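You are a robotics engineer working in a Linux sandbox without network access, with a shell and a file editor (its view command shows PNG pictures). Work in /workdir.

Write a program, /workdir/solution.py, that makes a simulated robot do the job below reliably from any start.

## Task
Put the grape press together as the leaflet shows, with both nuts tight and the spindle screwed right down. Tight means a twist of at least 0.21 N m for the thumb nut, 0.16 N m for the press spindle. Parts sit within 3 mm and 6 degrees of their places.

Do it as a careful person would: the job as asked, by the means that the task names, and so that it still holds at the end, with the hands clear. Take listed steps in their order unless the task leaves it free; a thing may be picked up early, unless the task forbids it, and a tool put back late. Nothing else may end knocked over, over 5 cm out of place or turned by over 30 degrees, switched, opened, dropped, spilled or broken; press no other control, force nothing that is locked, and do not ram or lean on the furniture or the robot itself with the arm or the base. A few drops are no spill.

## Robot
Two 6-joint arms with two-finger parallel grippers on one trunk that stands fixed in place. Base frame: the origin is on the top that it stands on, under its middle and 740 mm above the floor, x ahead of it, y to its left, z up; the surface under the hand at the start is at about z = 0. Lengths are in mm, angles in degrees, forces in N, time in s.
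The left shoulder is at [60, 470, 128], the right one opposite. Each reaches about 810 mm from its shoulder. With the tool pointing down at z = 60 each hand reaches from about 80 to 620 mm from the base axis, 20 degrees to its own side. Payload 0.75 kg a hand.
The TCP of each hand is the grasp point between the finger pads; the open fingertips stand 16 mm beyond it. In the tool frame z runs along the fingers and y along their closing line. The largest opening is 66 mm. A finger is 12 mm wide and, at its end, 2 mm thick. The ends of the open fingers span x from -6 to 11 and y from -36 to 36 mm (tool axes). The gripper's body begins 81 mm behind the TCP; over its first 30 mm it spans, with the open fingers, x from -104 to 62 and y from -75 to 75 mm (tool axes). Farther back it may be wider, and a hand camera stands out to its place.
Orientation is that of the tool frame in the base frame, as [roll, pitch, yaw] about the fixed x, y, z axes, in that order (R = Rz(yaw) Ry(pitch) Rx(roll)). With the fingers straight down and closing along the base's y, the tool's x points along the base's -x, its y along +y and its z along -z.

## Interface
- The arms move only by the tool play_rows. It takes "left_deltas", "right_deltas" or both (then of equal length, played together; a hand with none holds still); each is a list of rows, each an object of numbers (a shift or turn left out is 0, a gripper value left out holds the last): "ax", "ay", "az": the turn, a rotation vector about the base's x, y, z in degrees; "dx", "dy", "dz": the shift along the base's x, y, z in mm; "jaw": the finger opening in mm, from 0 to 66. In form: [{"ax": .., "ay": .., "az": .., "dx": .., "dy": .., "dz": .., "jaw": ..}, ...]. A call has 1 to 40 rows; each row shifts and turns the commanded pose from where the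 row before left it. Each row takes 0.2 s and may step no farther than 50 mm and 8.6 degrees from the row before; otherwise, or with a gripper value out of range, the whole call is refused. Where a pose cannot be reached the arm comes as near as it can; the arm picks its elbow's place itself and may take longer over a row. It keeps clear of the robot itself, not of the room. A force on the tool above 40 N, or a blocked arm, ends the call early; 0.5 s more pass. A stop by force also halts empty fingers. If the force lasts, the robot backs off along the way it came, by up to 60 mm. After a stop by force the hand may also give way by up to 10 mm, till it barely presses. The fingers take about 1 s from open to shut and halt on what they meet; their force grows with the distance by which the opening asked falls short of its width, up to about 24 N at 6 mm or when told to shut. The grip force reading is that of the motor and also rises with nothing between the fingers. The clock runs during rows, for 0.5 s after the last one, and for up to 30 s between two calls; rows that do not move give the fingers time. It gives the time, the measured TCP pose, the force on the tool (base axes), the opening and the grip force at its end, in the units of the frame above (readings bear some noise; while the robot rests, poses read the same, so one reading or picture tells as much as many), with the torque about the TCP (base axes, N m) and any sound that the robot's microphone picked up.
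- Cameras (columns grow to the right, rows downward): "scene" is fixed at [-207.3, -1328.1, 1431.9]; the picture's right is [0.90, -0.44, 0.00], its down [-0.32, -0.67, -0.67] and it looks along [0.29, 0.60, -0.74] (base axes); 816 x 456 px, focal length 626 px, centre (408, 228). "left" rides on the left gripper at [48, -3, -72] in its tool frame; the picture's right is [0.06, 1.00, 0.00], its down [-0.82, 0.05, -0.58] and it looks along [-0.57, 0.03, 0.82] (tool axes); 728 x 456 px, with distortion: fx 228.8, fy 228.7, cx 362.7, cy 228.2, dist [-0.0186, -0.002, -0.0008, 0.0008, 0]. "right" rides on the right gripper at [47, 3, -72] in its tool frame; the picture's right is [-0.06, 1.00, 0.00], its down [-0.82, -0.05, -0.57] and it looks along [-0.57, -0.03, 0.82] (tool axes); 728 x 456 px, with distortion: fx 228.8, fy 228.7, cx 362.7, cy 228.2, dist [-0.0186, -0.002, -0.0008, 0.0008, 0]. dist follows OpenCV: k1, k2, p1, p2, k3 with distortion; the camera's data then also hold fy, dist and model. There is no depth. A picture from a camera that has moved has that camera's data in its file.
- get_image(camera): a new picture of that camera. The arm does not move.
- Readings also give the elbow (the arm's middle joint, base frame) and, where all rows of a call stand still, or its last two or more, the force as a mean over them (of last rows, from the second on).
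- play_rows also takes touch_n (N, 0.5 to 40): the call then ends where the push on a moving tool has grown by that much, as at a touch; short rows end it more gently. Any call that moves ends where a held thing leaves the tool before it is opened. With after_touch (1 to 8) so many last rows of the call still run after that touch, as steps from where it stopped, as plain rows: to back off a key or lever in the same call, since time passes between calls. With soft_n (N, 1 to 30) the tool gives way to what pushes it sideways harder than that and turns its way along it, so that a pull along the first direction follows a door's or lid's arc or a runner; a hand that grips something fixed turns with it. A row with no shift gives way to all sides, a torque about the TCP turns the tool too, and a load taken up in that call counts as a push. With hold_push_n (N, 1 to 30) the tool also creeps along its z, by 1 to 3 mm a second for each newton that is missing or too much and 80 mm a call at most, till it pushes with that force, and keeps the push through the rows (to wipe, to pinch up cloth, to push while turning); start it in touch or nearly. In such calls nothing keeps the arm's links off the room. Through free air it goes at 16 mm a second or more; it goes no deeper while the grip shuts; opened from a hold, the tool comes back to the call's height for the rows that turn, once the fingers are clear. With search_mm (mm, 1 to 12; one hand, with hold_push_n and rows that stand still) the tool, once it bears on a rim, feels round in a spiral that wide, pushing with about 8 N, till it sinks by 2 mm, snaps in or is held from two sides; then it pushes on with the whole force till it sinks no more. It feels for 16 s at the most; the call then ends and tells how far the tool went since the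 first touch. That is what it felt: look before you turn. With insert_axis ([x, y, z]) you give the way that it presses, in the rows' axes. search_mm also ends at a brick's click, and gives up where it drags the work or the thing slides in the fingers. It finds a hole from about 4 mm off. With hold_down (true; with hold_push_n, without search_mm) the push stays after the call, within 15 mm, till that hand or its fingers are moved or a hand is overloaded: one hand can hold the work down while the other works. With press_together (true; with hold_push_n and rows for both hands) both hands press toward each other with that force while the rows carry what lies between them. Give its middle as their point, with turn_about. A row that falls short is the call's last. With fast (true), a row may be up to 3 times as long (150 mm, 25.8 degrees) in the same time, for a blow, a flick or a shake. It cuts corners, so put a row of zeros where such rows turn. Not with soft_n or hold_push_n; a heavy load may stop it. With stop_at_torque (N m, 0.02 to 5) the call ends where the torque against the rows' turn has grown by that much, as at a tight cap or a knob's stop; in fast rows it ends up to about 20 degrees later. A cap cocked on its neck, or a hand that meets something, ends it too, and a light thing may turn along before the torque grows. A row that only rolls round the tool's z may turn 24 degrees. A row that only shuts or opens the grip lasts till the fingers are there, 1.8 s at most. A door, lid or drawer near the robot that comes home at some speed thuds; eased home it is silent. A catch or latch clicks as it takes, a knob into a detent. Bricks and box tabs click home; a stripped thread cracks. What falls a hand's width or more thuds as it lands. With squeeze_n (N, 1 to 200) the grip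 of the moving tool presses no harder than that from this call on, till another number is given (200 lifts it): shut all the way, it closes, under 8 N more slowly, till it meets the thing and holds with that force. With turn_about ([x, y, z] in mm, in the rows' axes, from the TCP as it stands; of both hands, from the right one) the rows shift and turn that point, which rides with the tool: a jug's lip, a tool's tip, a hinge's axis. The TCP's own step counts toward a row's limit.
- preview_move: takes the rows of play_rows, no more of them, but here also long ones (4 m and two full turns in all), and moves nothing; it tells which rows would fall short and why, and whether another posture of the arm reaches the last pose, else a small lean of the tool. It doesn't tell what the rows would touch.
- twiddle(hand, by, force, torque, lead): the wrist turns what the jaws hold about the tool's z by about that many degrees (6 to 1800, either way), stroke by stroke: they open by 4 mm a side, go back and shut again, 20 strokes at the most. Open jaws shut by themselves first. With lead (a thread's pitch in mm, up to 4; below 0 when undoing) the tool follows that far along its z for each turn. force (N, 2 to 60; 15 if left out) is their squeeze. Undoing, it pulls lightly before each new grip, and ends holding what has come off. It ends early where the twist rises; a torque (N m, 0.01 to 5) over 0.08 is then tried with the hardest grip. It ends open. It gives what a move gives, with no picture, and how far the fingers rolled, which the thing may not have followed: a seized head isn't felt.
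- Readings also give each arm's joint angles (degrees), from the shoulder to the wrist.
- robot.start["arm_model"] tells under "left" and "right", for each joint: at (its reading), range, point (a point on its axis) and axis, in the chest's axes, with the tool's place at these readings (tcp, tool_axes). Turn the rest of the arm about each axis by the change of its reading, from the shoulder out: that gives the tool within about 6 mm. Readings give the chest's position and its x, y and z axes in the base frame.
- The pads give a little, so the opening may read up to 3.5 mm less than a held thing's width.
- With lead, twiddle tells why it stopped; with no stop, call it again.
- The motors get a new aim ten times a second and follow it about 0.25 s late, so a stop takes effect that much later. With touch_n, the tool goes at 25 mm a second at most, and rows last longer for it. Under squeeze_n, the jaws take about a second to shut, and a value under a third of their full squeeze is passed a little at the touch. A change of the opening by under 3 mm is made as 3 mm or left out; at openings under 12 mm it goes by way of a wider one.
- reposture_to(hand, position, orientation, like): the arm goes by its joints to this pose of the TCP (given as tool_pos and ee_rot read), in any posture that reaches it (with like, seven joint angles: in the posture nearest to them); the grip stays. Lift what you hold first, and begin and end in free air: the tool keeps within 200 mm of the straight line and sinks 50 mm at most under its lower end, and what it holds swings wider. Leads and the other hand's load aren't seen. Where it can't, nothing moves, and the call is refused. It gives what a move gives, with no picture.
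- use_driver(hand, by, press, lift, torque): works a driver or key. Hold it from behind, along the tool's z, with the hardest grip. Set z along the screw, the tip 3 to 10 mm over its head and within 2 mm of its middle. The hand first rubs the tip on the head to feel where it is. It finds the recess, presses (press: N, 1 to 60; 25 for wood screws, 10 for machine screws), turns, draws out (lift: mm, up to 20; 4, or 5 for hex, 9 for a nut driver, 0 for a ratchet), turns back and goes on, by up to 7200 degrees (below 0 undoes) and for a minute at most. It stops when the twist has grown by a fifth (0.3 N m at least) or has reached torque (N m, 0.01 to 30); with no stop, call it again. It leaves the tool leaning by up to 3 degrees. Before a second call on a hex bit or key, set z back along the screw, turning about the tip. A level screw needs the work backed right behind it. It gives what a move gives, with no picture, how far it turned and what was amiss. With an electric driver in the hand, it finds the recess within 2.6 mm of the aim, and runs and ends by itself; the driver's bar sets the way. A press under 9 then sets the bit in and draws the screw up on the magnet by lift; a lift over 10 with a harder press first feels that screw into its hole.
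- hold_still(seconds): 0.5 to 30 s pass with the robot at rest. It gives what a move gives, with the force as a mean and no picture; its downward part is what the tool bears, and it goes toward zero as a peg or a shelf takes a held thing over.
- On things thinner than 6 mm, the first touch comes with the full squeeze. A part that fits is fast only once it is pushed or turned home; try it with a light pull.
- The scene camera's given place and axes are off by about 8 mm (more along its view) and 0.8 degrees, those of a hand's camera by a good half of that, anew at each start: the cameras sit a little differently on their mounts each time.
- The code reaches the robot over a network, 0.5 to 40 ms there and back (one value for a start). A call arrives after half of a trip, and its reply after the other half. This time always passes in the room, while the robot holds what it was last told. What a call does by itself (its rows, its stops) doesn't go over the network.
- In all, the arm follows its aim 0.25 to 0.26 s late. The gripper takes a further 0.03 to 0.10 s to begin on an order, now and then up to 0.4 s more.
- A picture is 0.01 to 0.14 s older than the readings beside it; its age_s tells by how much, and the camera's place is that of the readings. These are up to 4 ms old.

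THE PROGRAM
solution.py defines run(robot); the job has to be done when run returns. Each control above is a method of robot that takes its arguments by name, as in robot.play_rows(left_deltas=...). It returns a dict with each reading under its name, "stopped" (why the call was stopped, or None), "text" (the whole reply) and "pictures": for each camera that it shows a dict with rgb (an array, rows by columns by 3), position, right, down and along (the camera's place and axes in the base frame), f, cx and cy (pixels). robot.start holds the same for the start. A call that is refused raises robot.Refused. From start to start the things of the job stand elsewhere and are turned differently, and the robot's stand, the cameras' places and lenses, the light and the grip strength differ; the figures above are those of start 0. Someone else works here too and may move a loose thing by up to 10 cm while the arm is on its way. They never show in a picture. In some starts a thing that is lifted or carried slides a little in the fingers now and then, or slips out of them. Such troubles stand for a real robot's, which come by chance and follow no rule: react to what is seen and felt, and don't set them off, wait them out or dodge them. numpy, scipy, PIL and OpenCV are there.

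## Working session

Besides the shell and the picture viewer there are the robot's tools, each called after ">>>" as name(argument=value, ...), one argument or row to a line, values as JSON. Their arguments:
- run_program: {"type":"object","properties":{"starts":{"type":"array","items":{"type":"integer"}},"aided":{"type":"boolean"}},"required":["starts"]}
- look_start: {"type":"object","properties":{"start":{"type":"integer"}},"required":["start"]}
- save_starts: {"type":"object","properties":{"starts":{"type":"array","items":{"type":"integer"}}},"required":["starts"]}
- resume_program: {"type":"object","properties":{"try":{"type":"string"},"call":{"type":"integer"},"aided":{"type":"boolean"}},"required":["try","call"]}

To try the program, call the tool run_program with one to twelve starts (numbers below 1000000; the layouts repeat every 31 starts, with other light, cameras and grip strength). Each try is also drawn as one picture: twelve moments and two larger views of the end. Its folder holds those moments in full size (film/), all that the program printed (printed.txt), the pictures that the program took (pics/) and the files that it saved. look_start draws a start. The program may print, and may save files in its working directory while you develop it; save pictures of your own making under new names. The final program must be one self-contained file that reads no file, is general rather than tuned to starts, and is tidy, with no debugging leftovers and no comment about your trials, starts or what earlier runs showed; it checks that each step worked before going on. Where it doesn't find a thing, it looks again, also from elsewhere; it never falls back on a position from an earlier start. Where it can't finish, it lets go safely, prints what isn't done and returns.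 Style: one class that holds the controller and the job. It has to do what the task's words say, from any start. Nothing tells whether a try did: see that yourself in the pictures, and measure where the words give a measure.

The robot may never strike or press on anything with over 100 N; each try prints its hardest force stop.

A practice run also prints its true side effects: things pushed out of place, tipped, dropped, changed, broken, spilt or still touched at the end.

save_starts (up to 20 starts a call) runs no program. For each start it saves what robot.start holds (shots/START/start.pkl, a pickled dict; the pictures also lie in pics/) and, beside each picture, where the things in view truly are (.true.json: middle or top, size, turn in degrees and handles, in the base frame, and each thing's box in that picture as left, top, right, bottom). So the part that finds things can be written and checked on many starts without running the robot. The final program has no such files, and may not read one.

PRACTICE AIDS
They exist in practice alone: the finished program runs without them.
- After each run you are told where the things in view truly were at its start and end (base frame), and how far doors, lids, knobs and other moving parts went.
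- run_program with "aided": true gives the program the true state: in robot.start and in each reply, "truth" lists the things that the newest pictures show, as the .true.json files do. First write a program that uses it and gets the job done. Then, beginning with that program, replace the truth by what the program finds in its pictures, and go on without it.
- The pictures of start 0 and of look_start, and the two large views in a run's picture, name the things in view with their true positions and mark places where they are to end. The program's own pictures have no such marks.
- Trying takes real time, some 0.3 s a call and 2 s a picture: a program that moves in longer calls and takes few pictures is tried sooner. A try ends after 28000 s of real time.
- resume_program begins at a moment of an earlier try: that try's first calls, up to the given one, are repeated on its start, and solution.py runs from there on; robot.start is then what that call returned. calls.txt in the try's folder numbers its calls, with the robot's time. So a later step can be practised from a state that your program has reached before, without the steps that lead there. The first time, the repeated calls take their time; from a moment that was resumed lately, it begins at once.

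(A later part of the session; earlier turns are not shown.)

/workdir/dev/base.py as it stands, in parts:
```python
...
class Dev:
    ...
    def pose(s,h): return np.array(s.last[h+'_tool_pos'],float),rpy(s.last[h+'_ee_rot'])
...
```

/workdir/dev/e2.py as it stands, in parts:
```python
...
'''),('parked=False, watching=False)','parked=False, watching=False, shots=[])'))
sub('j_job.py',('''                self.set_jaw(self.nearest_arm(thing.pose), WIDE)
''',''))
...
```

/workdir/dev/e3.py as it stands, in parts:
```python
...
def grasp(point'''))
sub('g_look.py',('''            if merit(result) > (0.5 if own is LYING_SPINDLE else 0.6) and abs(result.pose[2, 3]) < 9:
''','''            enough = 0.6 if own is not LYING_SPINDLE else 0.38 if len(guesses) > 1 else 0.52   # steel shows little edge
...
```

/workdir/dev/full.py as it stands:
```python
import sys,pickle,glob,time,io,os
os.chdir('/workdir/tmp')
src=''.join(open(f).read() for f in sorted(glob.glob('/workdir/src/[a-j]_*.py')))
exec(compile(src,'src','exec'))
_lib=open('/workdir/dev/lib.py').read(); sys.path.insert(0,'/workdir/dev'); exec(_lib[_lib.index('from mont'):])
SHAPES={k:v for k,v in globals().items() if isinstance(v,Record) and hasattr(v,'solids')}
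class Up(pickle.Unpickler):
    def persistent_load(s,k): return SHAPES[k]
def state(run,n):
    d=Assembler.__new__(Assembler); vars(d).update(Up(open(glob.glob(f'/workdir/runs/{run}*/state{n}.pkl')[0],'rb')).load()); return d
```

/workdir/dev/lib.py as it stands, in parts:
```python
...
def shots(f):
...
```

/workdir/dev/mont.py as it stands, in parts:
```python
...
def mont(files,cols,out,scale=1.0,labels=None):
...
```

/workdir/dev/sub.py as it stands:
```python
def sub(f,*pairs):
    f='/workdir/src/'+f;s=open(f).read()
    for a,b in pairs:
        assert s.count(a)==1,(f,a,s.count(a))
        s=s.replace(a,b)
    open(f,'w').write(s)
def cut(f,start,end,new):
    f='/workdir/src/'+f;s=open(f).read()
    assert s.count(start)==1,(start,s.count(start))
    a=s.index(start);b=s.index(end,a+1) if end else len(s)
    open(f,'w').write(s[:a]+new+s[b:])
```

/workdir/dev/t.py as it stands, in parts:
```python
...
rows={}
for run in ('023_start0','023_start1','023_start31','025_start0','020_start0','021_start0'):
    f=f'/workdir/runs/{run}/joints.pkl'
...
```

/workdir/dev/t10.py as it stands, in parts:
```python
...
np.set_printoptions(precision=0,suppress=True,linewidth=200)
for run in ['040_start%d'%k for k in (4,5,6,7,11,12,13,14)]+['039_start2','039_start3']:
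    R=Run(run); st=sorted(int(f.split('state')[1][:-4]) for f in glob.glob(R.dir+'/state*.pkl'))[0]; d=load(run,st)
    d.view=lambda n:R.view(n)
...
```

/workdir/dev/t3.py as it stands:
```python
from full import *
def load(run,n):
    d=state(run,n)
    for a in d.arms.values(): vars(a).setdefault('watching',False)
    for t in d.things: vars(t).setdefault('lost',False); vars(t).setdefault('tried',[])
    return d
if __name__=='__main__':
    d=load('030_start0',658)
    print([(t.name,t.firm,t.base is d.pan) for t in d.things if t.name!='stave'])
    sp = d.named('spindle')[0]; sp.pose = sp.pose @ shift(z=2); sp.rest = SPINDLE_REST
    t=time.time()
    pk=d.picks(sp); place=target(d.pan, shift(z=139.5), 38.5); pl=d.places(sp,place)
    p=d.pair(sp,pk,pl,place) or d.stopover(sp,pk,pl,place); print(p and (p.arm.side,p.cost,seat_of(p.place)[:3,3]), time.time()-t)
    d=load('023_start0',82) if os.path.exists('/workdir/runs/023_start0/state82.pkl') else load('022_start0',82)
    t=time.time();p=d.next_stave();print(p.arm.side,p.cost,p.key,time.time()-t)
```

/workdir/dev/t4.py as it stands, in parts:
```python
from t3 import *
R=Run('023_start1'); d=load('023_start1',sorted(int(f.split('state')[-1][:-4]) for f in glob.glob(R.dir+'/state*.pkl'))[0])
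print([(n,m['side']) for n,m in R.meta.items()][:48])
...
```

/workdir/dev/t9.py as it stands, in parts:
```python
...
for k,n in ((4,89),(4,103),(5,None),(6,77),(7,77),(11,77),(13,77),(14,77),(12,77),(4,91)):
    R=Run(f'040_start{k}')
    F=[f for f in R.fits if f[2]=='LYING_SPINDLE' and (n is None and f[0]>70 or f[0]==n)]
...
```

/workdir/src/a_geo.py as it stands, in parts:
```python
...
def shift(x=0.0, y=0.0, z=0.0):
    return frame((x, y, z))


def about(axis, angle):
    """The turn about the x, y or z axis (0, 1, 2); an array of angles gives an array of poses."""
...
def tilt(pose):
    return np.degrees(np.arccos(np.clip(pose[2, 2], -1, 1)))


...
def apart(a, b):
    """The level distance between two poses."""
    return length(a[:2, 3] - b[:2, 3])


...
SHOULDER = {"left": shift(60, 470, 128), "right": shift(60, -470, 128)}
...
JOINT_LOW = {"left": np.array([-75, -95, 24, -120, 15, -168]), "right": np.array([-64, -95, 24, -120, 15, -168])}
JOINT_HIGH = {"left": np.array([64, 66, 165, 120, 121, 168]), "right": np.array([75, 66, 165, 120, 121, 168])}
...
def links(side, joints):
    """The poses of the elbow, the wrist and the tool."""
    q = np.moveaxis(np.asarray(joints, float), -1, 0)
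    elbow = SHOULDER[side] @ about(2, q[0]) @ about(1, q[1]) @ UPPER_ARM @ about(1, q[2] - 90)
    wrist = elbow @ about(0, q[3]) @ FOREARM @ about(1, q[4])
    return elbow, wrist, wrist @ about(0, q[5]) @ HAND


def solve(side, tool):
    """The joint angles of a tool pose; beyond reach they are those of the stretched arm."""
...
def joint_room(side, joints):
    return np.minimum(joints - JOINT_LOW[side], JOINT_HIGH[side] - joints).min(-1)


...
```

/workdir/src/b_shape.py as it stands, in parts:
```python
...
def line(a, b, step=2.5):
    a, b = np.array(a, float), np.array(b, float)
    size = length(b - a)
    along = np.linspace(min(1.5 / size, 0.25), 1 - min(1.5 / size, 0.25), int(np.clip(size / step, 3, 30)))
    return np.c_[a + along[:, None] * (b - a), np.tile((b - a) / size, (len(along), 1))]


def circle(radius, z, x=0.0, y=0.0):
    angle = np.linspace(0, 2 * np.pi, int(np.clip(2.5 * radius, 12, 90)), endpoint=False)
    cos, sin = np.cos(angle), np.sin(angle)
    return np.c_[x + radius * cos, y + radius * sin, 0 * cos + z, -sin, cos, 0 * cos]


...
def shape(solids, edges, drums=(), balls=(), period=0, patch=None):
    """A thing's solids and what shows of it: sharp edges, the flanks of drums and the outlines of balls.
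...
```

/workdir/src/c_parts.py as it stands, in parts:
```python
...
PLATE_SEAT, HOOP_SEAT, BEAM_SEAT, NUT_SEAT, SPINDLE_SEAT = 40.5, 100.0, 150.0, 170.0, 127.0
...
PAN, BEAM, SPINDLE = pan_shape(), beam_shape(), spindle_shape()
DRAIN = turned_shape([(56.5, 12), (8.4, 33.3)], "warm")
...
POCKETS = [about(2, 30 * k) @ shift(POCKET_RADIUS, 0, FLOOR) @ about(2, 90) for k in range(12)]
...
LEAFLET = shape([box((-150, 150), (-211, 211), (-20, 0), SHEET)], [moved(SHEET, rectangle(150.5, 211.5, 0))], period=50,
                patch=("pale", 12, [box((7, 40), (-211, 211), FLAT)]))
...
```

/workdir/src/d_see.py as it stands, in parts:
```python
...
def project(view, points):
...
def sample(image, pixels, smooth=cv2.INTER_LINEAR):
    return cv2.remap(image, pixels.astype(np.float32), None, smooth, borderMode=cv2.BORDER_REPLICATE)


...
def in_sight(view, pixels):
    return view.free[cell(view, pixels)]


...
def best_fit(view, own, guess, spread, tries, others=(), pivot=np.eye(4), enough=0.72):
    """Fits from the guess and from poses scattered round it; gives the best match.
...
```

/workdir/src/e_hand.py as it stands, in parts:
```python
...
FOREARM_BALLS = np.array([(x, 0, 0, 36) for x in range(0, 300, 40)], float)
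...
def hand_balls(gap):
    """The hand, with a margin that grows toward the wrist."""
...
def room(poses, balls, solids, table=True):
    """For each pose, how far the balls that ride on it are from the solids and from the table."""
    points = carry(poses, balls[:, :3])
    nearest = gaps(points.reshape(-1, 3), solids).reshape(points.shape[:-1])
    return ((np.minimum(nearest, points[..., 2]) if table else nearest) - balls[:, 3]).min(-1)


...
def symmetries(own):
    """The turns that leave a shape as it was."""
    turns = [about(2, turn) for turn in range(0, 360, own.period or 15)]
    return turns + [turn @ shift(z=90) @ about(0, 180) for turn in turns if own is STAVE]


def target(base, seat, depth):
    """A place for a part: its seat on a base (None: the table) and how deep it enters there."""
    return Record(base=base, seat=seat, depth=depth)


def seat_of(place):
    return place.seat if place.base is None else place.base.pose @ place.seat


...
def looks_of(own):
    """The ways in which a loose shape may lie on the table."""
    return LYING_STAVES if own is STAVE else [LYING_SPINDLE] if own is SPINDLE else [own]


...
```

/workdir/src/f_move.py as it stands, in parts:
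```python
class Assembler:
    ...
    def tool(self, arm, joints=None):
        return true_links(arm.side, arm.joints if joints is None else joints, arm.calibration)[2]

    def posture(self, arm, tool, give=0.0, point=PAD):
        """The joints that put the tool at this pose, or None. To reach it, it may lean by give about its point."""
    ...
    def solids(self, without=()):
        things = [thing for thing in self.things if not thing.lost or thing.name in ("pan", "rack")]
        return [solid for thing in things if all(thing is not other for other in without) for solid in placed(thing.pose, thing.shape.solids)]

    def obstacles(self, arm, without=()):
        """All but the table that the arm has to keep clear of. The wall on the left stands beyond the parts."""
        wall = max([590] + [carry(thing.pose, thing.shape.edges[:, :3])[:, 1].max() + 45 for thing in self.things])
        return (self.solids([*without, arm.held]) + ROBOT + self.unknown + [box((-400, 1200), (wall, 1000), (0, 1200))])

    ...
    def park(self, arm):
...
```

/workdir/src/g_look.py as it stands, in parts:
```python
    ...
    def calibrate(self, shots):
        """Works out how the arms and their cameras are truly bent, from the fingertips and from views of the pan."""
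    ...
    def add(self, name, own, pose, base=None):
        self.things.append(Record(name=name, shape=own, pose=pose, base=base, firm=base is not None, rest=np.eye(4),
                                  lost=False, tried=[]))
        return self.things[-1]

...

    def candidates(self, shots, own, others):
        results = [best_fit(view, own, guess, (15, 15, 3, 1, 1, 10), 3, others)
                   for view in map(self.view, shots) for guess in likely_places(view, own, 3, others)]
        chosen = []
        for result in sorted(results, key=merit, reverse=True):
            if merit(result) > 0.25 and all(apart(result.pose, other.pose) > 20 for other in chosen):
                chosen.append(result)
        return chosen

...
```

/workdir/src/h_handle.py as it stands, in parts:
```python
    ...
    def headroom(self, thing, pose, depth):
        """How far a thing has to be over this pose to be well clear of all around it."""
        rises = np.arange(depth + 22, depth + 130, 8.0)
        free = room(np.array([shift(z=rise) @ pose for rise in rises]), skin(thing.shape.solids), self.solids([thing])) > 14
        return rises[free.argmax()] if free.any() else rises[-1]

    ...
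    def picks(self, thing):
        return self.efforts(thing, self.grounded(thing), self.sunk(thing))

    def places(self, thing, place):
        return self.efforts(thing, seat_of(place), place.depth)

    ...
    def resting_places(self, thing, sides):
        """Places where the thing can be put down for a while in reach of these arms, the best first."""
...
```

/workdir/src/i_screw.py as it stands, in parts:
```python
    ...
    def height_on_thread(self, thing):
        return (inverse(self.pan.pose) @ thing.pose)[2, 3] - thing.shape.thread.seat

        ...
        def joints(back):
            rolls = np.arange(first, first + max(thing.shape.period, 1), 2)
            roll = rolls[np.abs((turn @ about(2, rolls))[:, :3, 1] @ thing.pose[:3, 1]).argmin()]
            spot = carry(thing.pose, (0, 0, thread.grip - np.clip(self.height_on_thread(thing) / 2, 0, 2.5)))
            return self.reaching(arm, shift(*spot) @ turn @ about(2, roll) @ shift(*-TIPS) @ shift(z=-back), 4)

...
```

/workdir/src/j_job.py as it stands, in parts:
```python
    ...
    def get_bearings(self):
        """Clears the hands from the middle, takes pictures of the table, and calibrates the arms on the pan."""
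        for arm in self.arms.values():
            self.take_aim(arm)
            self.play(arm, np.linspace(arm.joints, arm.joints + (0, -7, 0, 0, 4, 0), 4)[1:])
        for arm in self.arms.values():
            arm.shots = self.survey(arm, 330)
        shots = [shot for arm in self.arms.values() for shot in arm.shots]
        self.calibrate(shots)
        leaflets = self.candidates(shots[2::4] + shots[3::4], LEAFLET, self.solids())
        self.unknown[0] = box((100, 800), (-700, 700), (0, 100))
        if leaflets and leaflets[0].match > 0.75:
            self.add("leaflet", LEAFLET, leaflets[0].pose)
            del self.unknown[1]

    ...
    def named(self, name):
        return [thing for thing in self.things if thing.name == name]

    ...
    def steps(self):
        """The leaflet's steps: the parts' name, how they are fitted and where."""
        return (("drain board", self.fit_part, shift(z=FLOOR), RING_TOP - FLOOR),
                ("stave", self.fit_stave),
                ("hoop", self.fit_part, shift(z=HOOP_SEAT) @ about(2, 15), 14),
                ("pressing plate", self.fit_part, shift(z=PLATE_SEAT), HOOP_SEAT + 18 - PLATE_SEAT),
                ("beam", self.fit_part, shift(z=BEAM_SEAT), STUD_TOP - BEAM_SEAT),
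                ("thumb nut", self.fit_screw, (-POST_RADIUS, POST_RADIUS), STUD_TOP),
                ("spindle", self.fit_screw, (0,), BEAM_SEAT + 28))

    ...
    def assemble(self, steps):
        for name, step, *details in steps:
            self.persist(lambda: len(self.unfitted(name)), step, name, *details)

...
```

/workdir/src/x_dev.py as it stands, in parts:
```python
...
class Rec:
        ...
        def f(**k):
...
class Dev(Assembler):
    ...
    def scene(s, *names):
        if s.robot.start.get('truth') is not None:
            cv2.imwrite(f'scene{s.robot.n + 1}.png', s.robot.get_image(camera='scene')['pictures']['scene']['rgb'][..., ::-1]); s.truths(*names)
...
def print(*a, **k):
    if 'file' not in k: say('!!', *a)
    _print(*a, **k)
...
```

View /workdir/tmp/a.png

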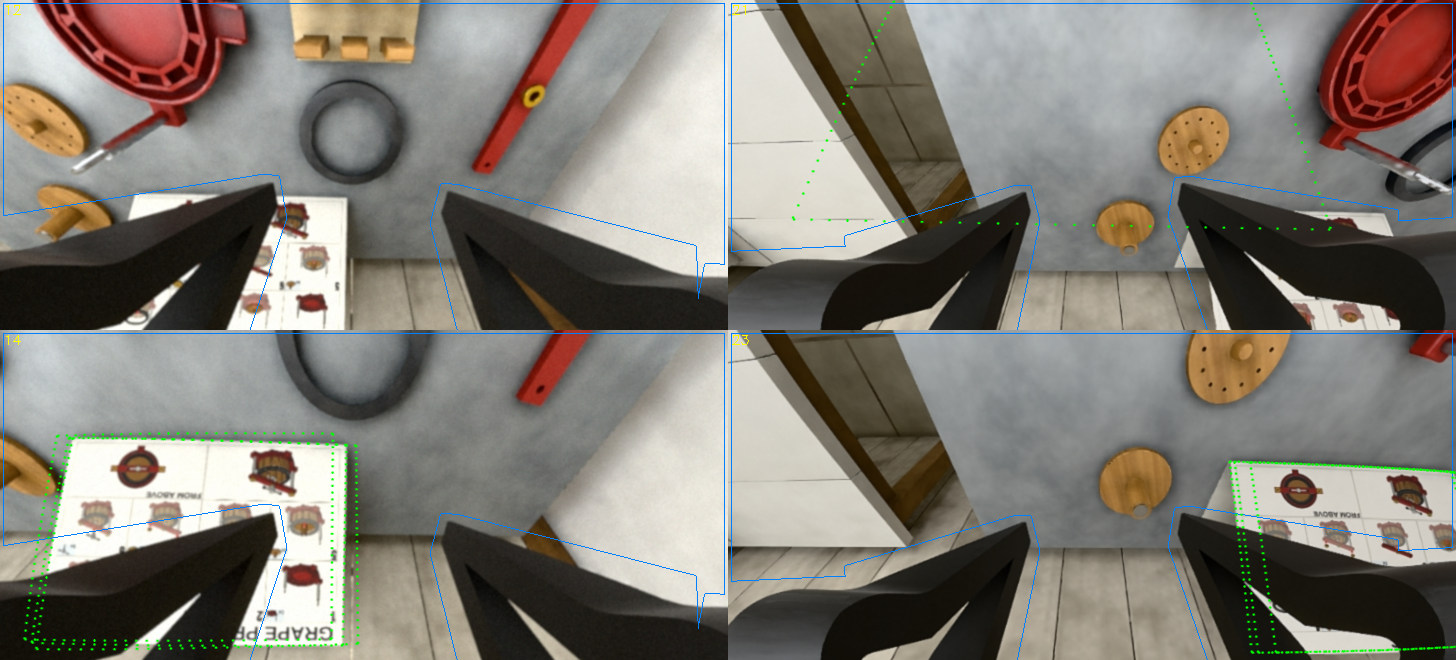

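```bash
cd /workdir/dev; cat > e4.py <<'EOF'
from sub import *
sub('g_look.py',('''    def candidates(self, shots, own, others):
        results = [best_fit(view, own, guess, (15, 15, 3, 1, 1, 10), 3, others)''','''    def candidates(self, shots, own, others, tries=3):
        results = [best_fit(view, own, guess, (15, 15, 3, 1, 1, 10), tries, others, enough=0.72 if tries < 10 else 0.9)'''))
sub('j_job.py',('''        shots = [shot for arm in self.arms.values() for shot in arm.shots]
        self.calibrate(shots)
        leaflets = self.candidates(shots[2::4] + shots[3::4], LEAFLET, self.solids())
''','''        self.calibrate([shot for arm in self.arms.values() for shot in arm.shots])
        leaflets = self.candidates([shot for arm in self.arms.values() for shot in arm.shots[2:]], LEAFLET, self.solids(), 20)
'''),('leaflets[0].match > 0.75','leaflets[0].match > 0.6'))
EOF
python e4.py; cat > mock.py <<'EOF'
"""kinematic mock: mock.py layout... (planning only)"""
from t3 import *
import traceback
np.set_printoptions(precision=0,suppress=True,linewidth=200)
class Rob:
    class Refused(Exception): pass
class Mock(Assembler):
    def take_aim(s,arm): arm.sure=True; arm.aim=arm.joints.copy()
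    def send(s,arm,aims,jaw=None,**o):
        if jaw is not None: s.set_jaw(arm,jaw)
        if len(aims): arm.joints=np.array(aims[-1]); arm.aim=arm.joints.copy()
        return True
    def play(s,arm,path,learn=False,rest=False,**o):
        if min(joint_room(arm.side,np.array(path)))<-3 and joint_room(arm.side,arm.joints)>-1: s.note(f'<limit {min(joint_room(arm.side,np.array(path))):.0f}>')
        return s.send(arm,path,**o)
    def note(s,t): s.log.append(t)
    def relax(s,arm): pass
    def set_jaw(s,arm,o,**k): arm.gap=o if o else arm.width-1
    def snap(s,arm): return None
    def view(s,shot): return None
    def observe(s,*a,**k): return True
    def behold_member(s,*a): return True
    def last_look(s,*a): return True
    def gauge(s,*a): pass
    def tighten(s,*a): return True
    def search(s,thing): s.note('<search>'); thing.lost=False
    def sight(s,arm,base): arm.held.pose=s.tool(arm)@arm.grip; return True
    def wind(s,arm,thing,*a,**k):
        super().wind(arm,thing,*a,**k); return s.height_on_thread(thing)>0
    def pick(s,p):
        s.note(f'{p.thing.name[:3]}.{p.arm.side[0]}{p.width}/{180-tilt(p.thing.pose@p.turn@p.hold):.0f}:{p.cost:.0f}'+('' if p.place.base is s.pan else '>')); super().pick(p)
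    def stance(s,t):
        r=super().stance(t); s.note(f'S{r[0].side[0]}{r[2]}'); return r
    def recover(s): s.note('!!'); super().recover()
def layout(k):
    run={0:'030_start0',1:'023_start1',2:'039_start2',3:'039_start3'}.get(k,f'040_start{k}')
    if k==0: run='025_start0'
    D=glob.glob(f'/workdir/runs/{run}')[0]; st=sorted(int(f.split('state')[1][:-4]) for f in glob.glob(D+'/state*.pkl'))[0]
    d=load(run,st); d.__class__=Mock; d.robot=Rob(); d.log=[]; d.wanted=[]
    def put(name,own,pose):
        d.things[:]=[t for t in d.things if t.name!=name]; t=d.add(name,own,pose@looks_of(own)[0].rest); t.rest=looks_of(own)[0].rest
    if k==4: put('spindle',SPINDLE,shift(110,-305)@about(2,-164)); put('drain board',DRAIN,shift(549,-232))
    if k==12: put('spindle',SPINDLE,shift(272,-559)@about(2,-109))
    if k==11: put('leaflet',LEAFLET,shift(606,112))
    d.unknown=[]
    return d
def play(d,steps=None):
    t=time.time()
    try: d.assemble(steps or d.steps()); [d.park(a) for a in d.arms.values()]; r='OK'
    except Exception as e: r='FAILED '+repr(e)+(traceback.format_exc() if not isinstance(e,Setback) else '')
    return f'{r} {time.time()-t:.0f}s '+' '.join(d.log)
import full; full.MOST_SETBACKS=2
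if __name__=='__main__':
    for k in map(int,sys.argv[1:]): print(k,play(layout(k)),flush=True)
EOF
export OMP_NUM_THREADS=1 OPENBLAS_NUM_THREADS=1; (python mock.py 4 6 11 13 3 > ../tmp/m1.txt 2>&1 &) ; python mock.py 5 7 12 14 2 > ../tmp/m2.txt 2>&1; sleep 20; cat ../tmp/m1.txt ../tmp/m2.txt
```

```text
4 OK 39s dra.r17/10:1 sta.r12/36:5 sta.l28/10:4 sta.l12/20:2 sta.l12/10:2 sta.l12/10:1 sta.l12/0:1 sta.l12/0:1 sta.r12/10:1 sta.r12/10:1 sta.r12/10:1 sta.r12/0:1 sta.r12/0:1 hoo.l19/1:3 pre.r34/20:1 bea.l32/20:2 thu.l30/1:1 Sl0 thu.l30/42:6 Sr30 spi.r9/25:9> spi.r9/38:4 Sl18
Setback: no grasp takes the spindle to its place.
Setback: no grasp takes the spindle to its place.
Setback: no grasp takes the spindle to its place.
6 FAILED RuntimeError('no grasp takes the spindle to its place') 32s dra.r17/2:0 sta.l12/30:5 sta.r28/10:4 sta.l12/10:3 sta.l12/20:2 sta.l12/0:1 sta.l12/0:1 sta.l12/10:1 sta.r12/10:1 sta.r12/10:2 sta.r12/10:1 sta.r12/0:1 sta.r12/0:1 hoo.l19/1:3 pre.r34/0:0 bea.l32/24:11> bea.r32/30:6 thu.l30/23:4 Sr0 thu.l30/30:3 Sr14 !! !!
Setback: no grasp takes the spindle to its place.
Setback: no grasp takes the spindle to its place.
Setback: no grasp takes the spindle to its place.
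11 FAILED RuntimeError('no grasp takes the spindle to its place') 50s dra.r17/20:2 sta.r12/30:6 sta.l28/10:4 sta.r12/10:3 sta.r12/10:2 sta.r12/20:2 sta.r12/10:1 sta.r12/0:1 sta.l12/10:1 sta.l12/10:2 sta.l12/10:1 sta.l12/0:1 sta.l12/0:1 hoo.l19/1:3 pre.r34/30:2 bea.l32/37:7> bea.l32/0:1 thu.l30/19:2 Sl14 thu.l30/24:2 Sl0 !! !!
13 OK 35s dra.r17/2:0 sta.l28/30:6 sta.l28/10:4 sta.l12/1:3 sta.r12/30:4 sta.r12/10:1 sta.r12/0:2 sta.r12/0:1 sta.r12/10:2 sta.l12/10:2 sta.l12/1:1 sta.l12/10:2 sta.r12/0:1 hoo.l19/1:3 pre.r34/10:1 bea.l32/25:3 thu.l30/10:2 Sl0 thu.l30/42:5 Sr0 spi.r9/37:5 Sr10
Setback: no grasp takes the thumb nut to its place.
Setback: no grasp takes the thumb nut to its place.
Setback: no grasp takes the thumb nut to its place.
5 FAILED RuntimeError('no grasp takes the thumb nut to its place') 32s dra.r17/31:2 sta.r12/36:5 sta.l28/10:4 sta.r12/24:3 sta.r12/30:3 sta.r12/30:3 sta.l12/20:4 sta.l12/0:1 sta.l12/10:1 sta.l12/20:3 sta.l12/10:2 sta.l12/0:1 sta.l12/0:1 hoo.l19/1:3 pre.r34/42:4 bea.l32/36:7> bea.l32/10:1 thu.l30/29:3 Sl24 !! !!
Setback: no grasp takes a stave to a pocket.
Setback: no grasp takes a stave to a pocket.
Setback: no grasp takes a stave to a pocket.
7 FAILED RuntimeError('no grasp takes a stave to a pocket') 24s dra.r17/1:0 sta.r28/10:3 sta.r28/10:4 sta.l12/30:3 sta.r28/20:3 sta.r12/20:3 sta.r12/0:2 sta.r12/0:1 sta.r12/10:3 sta.r12/10:3 sta.r12/10:2 sta.r12/0:1 !! !!
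Setback: no grasp takes the beam to its place.
Setback: no grasp takes the beam to its place.
Setback: no grasp takes the beam to its place.
12 FAILED RuntimeError('no grasp takes the beam to its place') 30s dra.r17/3:0 sta.l12/30:6 sta.r28/10:3 sta.l12/20:3 sta.l12/10:2 sta.l12/10:2 sta.l12/0:1 sta.l12/0:1 sta.r12/10:1 sta.r12/10:2 sta.r12/10:1 sta.r12/0:1 sta.r12/0:1 hoo.l19/1:3 pre.r34/0:0 !! !!
14 OK 33s dra.r17/0:0 sta.r28/20:4 sta.l28/10:5 sta.l12/10:2 sta.l12/0:1 sta.l12/10:1 sta.l12/0:1 sta.l12/0:1 sta.r12/10:1 sta.r12/10:2 sta.r12/10:1 sta.r12/0:1 sta.r12/0:1 hoo.l19/0:3 pre.r34/10:1 bea.l32/24:5 thu.l30/21:2 Sl20 thu.l30/11:3 Sr0 spi.r9/1:6> spi.r9/38:5 Sr10
Setback: the thumb nut is out of reach.
Setback: the thumb nut is out of reach.
Setback: the thumb nut is out of reach.
2 FAILED RuntimeError('the thumb nut is out of reach') 31s dra.r17/1:1 sta.r28/10:5 sta.l28/10:4 sta.l12/10:2 sta.r12/10:2 sta.r12/0:2 sta.r12/0:1 sta.r12/10:1 sta.r12/0:1 sta.l12/0:1 sta.l12/10:1 sta.l12/10:1 sta.l12/0:1 hoo.l19/0:3 pre.r34/10:1 bea.l32/0:1 thu.l30/12:2 Sl12 thu.l30/36:4 !! !!
```

```bash
cd /workdir/dev; cat ../tmp/m1.txt | tail -4 | cut -c1-400; cat > t11.py <<'EOF'
from mock import *
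def ready(k,upto):
    """layout k with the steps before upto done by fiat"""
    d=layout(k)
    def fit(t,seat): t.base,t.firm,t.pose,t.rest=d.pan,True,d.pan.pose@seat,np.eye(4)
    for name,step,*det in d.steps():
        if name==upto: break
        if name=='stave':
            for t,p in zip(d.named(name),POCKETS): fit(t,p)
        elif name=='thumb nut':
            for t,x in zip(d.named(name),det[0]): fit(t,shift(x,0,NUT_SEAT))
        else: fit(d.named(name)[0],det[0])
    return d
def show(tab,own): return ' '.join(f'{s[0]}{n}/{own.grasps[n].lean}:{c:.1f}' for (s,n),(c,_) in tab.items())
if __name__=='__main__':
  for k,name,seat,depth in ((6,'spindle',shift(z=139.5),38.5),(11,'spindle',shift(z=139.5),38.5),(5,'thumb nut',shift(-115,0,177.5),10.5),(12,'beam',shift(z=150),38),(2,'thumb nut',shift(115,0,177.5),10.5)):
    d=ready(k,name); place=target(d.pan,seat,depth)
    for t in d.named(name):
        print(k,name,t.pose[:3,3],'->',seat_of(place)[:3,3],[round(apart(seat_of(place),S)) for S in SHOULDER.values()]); print('  picks',show(d.picks(t),t.shape)); print('  places',show(d.places(t,place),t.shape)); print('  rests',len(d.resting_places(t,['left'])),len(d.resting_places(t,['right'])),len(d.resting_places(t,['left','right'])))
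EOF
python t11.py
```

```text
Setback: no grasp takes the spindle to its place.
Setback: no grasp takes the spindle to its place.
11 FAILED RuntimeError('no grasp takes the spindle to its place') 50s dra.r17/20:2 sta.r12/30:6 sta.l28/10:4 sta.r12/10:3 sta.r12/10:2 sta.r12/20:2 sta.r12/10:1 sta.r12/0:1 sta.l12/10:1 sta.l12/10:2 sta.l12/10:1 sta.l12/0:1 sta.l12/0:1 hoo.l19/1:3 pre.r34/30:2 bea.l32/37:7> bea.l32/0:1 thu.l30/19:2 Sl14 thu.l30/24:2 Sl0 !! !!
13 OK 35s dra.r17/2:0 sta.l28/30:6 sta.l28/10:4 sta.l12/1:3 sta.r12/30:4 sta.r12/10:1 sta.r12/0:2 sta.r12/0:1 sta.r12/10:2 sta.l12/10:2 sta.l12/1:1 sta.l12/10:2 sta.r12/0:1 hoo.l19/1:3 pre.r34/10:1 bea.l32/25:3 thu.l30/10:2 Sl0 thu.l30/42:5 Sr0 spi.r9/37:5 Sr10
6 spindle [ -14. -178.   14.] -> [286. -52. 140.] [569, 475]
  picks r3/0:2.0 r4/0:3.2 r10/20:3.7 r11/20:2.2 r19/-20:3.8 r20/-20:2.4 r28/0:1.8 r29/0:3.0 r36/20:3.2 r44/-20:2.3 r45/-20:4.7
  places 
  rests 40 40 40
11 spindle [ 224. -350.   14.] -> [328.  76. 140.] [477, 608]
  picks r31/0:4.2
  places l11/20:2.7
  rests 40 40 40
5 thumb nut [155. 312.  -2.] -> [522.  74. 178.] [609, 714]
  picks l0/0:0.3 l1/10:1.1 l2/20:1.5 l3/30:1.9 l4/42:3.9 l5/-12:0.5 l6/-24:0.8 l7/-36:1.1 l9/3:2.2 l10/6:2.4
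  places l3/30:0.9 l4/42:1.2 l6/-24:2.8 l7/-36:2.1 l8/-46:2.5
  rests 40 40 40
5 thumb nut [191. 523.  -2.] -> [522.  74. 178.] [609, 714]
  picks 
  places l3/30:0.9 l4/42:1.2 l6/-24:2.8 l7/-36:2.1 l8/-46:2.5
  rests 40 40 40
12 beam [230. 407.  -2.] -> [336. -63. 150.] [600, 492]
  picks l0/0:3.8 l1/10:3.1 l2/20:1.5 l3/30:1.9 l4/42:2.3 l5/-12:1.4 l6/-24:1.3 l7/-36:4.8
  places r0/0:0.3 r1/10:0.7 r2/20:1.3 r3/30:2.5 r5/-12:1.2 r6/-24:2.2
  rests 40 40 8
2 thumb nut [132. 330.  -2.] -> [166.  20. 178.] [463, 501]
  picks l2/20:2.0 l3/30:1.9 l4/42:5.3 l5/-12:0.6 l6/-24:1.1 l7/-36:5.8
  places l1/10:2.8 l2/20:2.6 l3/30:2.3 l4/42:2.2 l5/-12:2.8 l6/-24:2.5 l7/-36:2.2 l8/-46:2.5 r2/20:2.8 r3/30:2.6 r4/42:2.5 r5/-12:3.3 r6/-24:2.9 r7/-36:2.6 r8/-46:2.4
  rests 40 40 32
2 thumb nut [207. 533.  -1.] -> [166.  20. 178.] [463, 501]
  picks l3/30:3.6 l4/42:3.3 l6/-24:2.4 l7/-36:1.5
  places l1/10:2.8 l2/20:2.6 l3/30:2.3 l4/42:2.2 l5/-12:2.8 l6/-24:2.5 l7/-36:2.2 l8/-46:2.5 r2/20:2.8 r3/30:2.6 r4/42:2.5 r5/-12:3.3 r6/-24:2.9 r7/-36:2.6 r8/-46:2.4
  rests 40 40 32
```

```bash
cd /workdir/dev; cat > t12.py <<'EOF'
from t11 import *
from collections import Counter
def why(d,arm,tool,width,depth,rise,solids):
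    poses=[tool,shift(z=depth+8)@tool,tool@shift(z=-30),shift(z=rise)@tool]; P=[]
    for i,(pose,give) in enumerate(zip(poses,(0,0,4,(rise-depth)/7))):
        P.append(d.posture(arm,pose,give))
        if P[-1] is None:
            q=solve(arm.side,pose); j=np.minimum(q-JOINT_LOW[arm.side],JOINT_HIGH[arm.side]-q); return f'p{i}j{j.argmin()}', j.min()
    balls=hand_balls(width+8); poses=np.array(poses+[tool@shift(z=-15),shift(z=rise/2)@tool])
    r=[room(poses,balls,solids,table=False).min(),room(tool,balls[balls[:,2]<-20],[]),room(links(arm.side,np.array(P))[0],FOREARM_BALLS,solids).min()-8,room(tool,balls,[])+1.5]
    return ['hand','table','forearm','tips'][np.argmin(r)] if min(r)<1.5 else 'OK', min(r)
def reasons(d,t,pose,depth,side,nums=None):
    arm=d.arms[side]; rise=d.headroom(t,pose,depth); solids=d.obstacles(arm,[t]); print('rise',rise)
    for n,h in enumerate(t.shape.grasps):
        if nums is None or n in nums:
            R=[why(d,arm,pose@turn@h.pose,h.width,depth,rise,solids) for turn in symmetries(t.shape)]; best={}
            for k,v in R: best[k]=max(best.get(k,-999),v)
            print(n,h.lean,'tilt',round(180-tilt(pose@h.pose)),{k:round(v) for k,v in best.items()})
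if __name__=='__main__':
    d=ready(6,'spindle'); t=d.named('spindle')[0]; print(len(symmetries(SPINDLE)))
    reasons(d,t,d.pan.pose@shift(z=139.5),38.5,'right',(3,4,11,12,19,20,27,28,35,36))
EOF
python t12.py
```

```text
2
rise 60.5
3 0 tilt 52 {'p0j4': -24, 'p0j5': -10}
4 0 tilt 52 {'p0j0': -4, 'p0j4': -21}
11 20 tilt 55 {'p0j4': -9, 'p0j0': -9}
12 20 tilt 55 {'p0j0': -1, 'p0j4': -29}
19 -20 tilt 55 {'p0j4': -32, 'p0j0': -4}
20 -20 tilt 55 {'p0j0': -7, 'p0j2': -13}
27 0 tilt 52 {'p0j5': -11, 'p0j4': -20}
28 0 tilt 52 {'p0j4': -24, 'p0j0': -7}
35 20 tilt 55 {'p0j0': -6, 'p0j2': -13}
36 20 tilt 55 {'p0j4': -33, 'p0j0': -5}
```

```bash
cd /workdir/dev; python - <<'EOF'
from t3 import *
ims=[];tags=[]
X,Y=np.meshgrid(np.arange(-100,800,2.),np.arange(800,300,-2.))
for run in ['040_start%d'%k for k in (4,5,6,7,11,12,13,14)]+['039_start2','039_start3']:
    R=Run(run); out=np.zeros(X.shape+(3,),np.float32); best=np.full(X.shape,1e9)
    for n in sorted(R.meta)[:4]:
        v=R.view(n); px=project(v,np.dstack([X,Y,0*X])); ok=in_sight(v,px); dist=np.hypot(X-v.eye[0],Y-v.eye[1]); m=ok&(dist<best)
        out[m]=sample(v.image,px)[m]; best[m]=dist[m]
    im=np.ascontiguousarray(out[...,::-1]).clip(0,255).astype(np.uint8)
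    for y in (600,650,700): cv2.line(im,(0,(800-y)//2),(30,(800-y)//2),(0,255,0)); cv2.line(im,(420,(800-y)//2),(450,(800-y)//2),(0,255,0))
    cv2.circle(im,(80,165),59,(255,0,0))
    ims.append(im);tags.append(run[4:])
mont(ims,4,'/workdir/tmp/a.png',1,tags)
EOF
```

```text
(no output)
```

View /workdir/tmp/a.png

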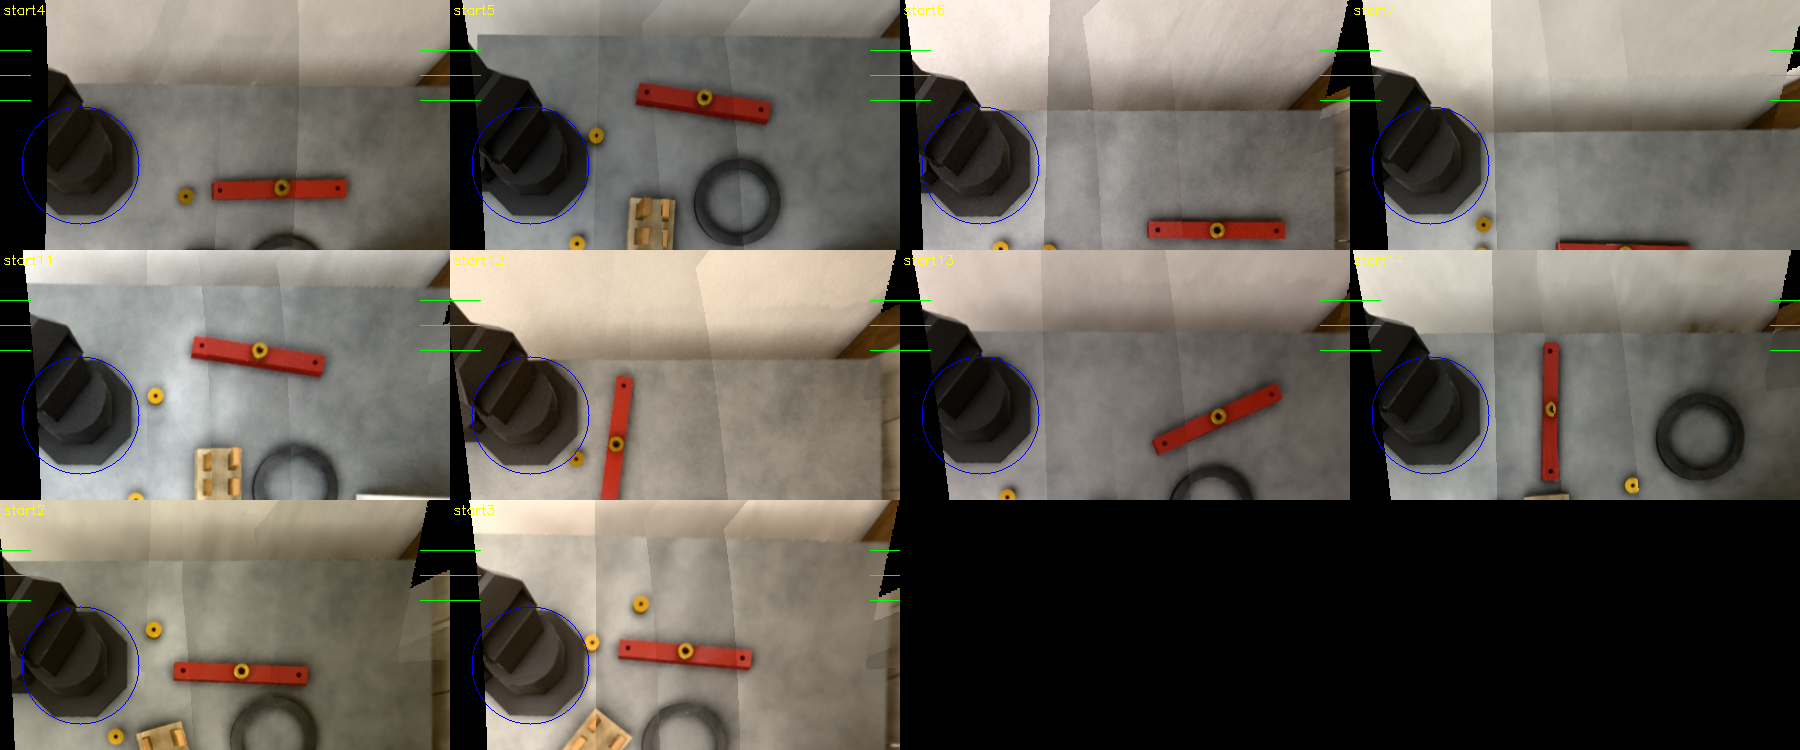

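```bash
cd /workdir/dev; python - <<'EOF'
from t3 import *
ims=[];tags=[]
X,Y=np.meshgrid(np.arange(1200,3000,4.),np.arange(1300,400,-4.))
for run in ['040_start%d'%k for k in (4,5,6,7,11,12)]:
    R=Run(run); v=R.view(sorted(R.meta)[3]); px=project(v,np.dstack([X,Y,0*X-740]))
    im=np.ascontiguousarray(sample(v.image,px)[...,::-1]).clip(0,255).astype(np.uint8)
    for y in (600,700,800,900,1000): cv2.line(im,(0,(1300-y)//4),(450,(1300-y)//4),(0,255,0)); cv2.putText(im,str(y),(0,(1300-y)//4),0,0.4,(255,0,0))
    ims.append(im);tags.append(run[4:])
mont(ims,3,'/workdir/tmp/a.png',1,tags)
EOF
```

```text
(no output)
```

View /workdir/tmp/a.png

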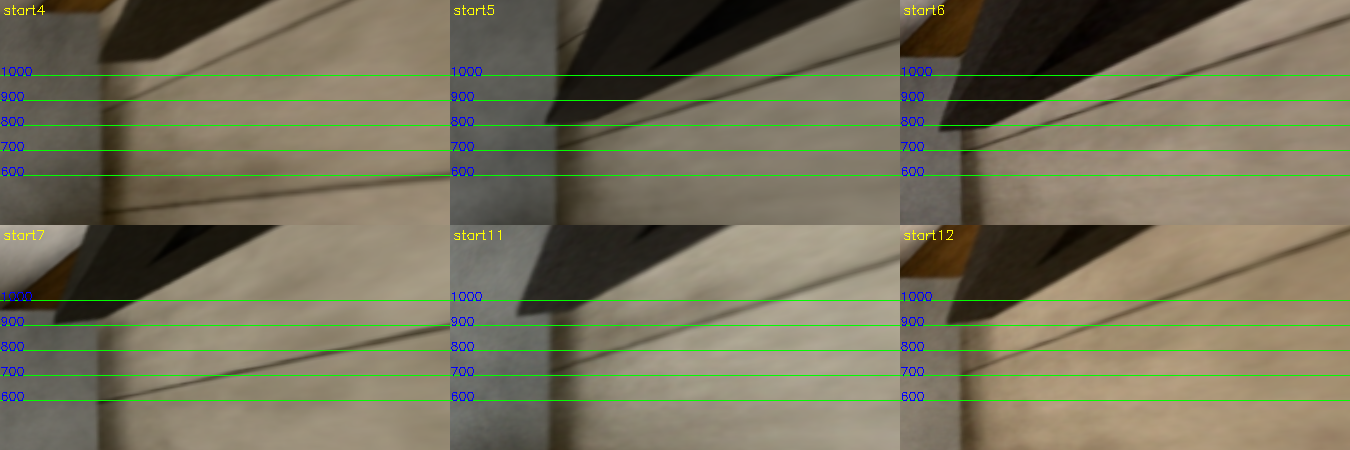

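```bash
cd /workdir; python - <<'EOF'
import cv2,glob
a=[cv2.imread(glob.glob(f'shots/{k}/**/*scene.png',recursive=True)[0]) for k in (7,5)]
cv2.imwrite('tmp/a.png',cv2.hconcat(a))
EOF
```

```text
(no output)
```

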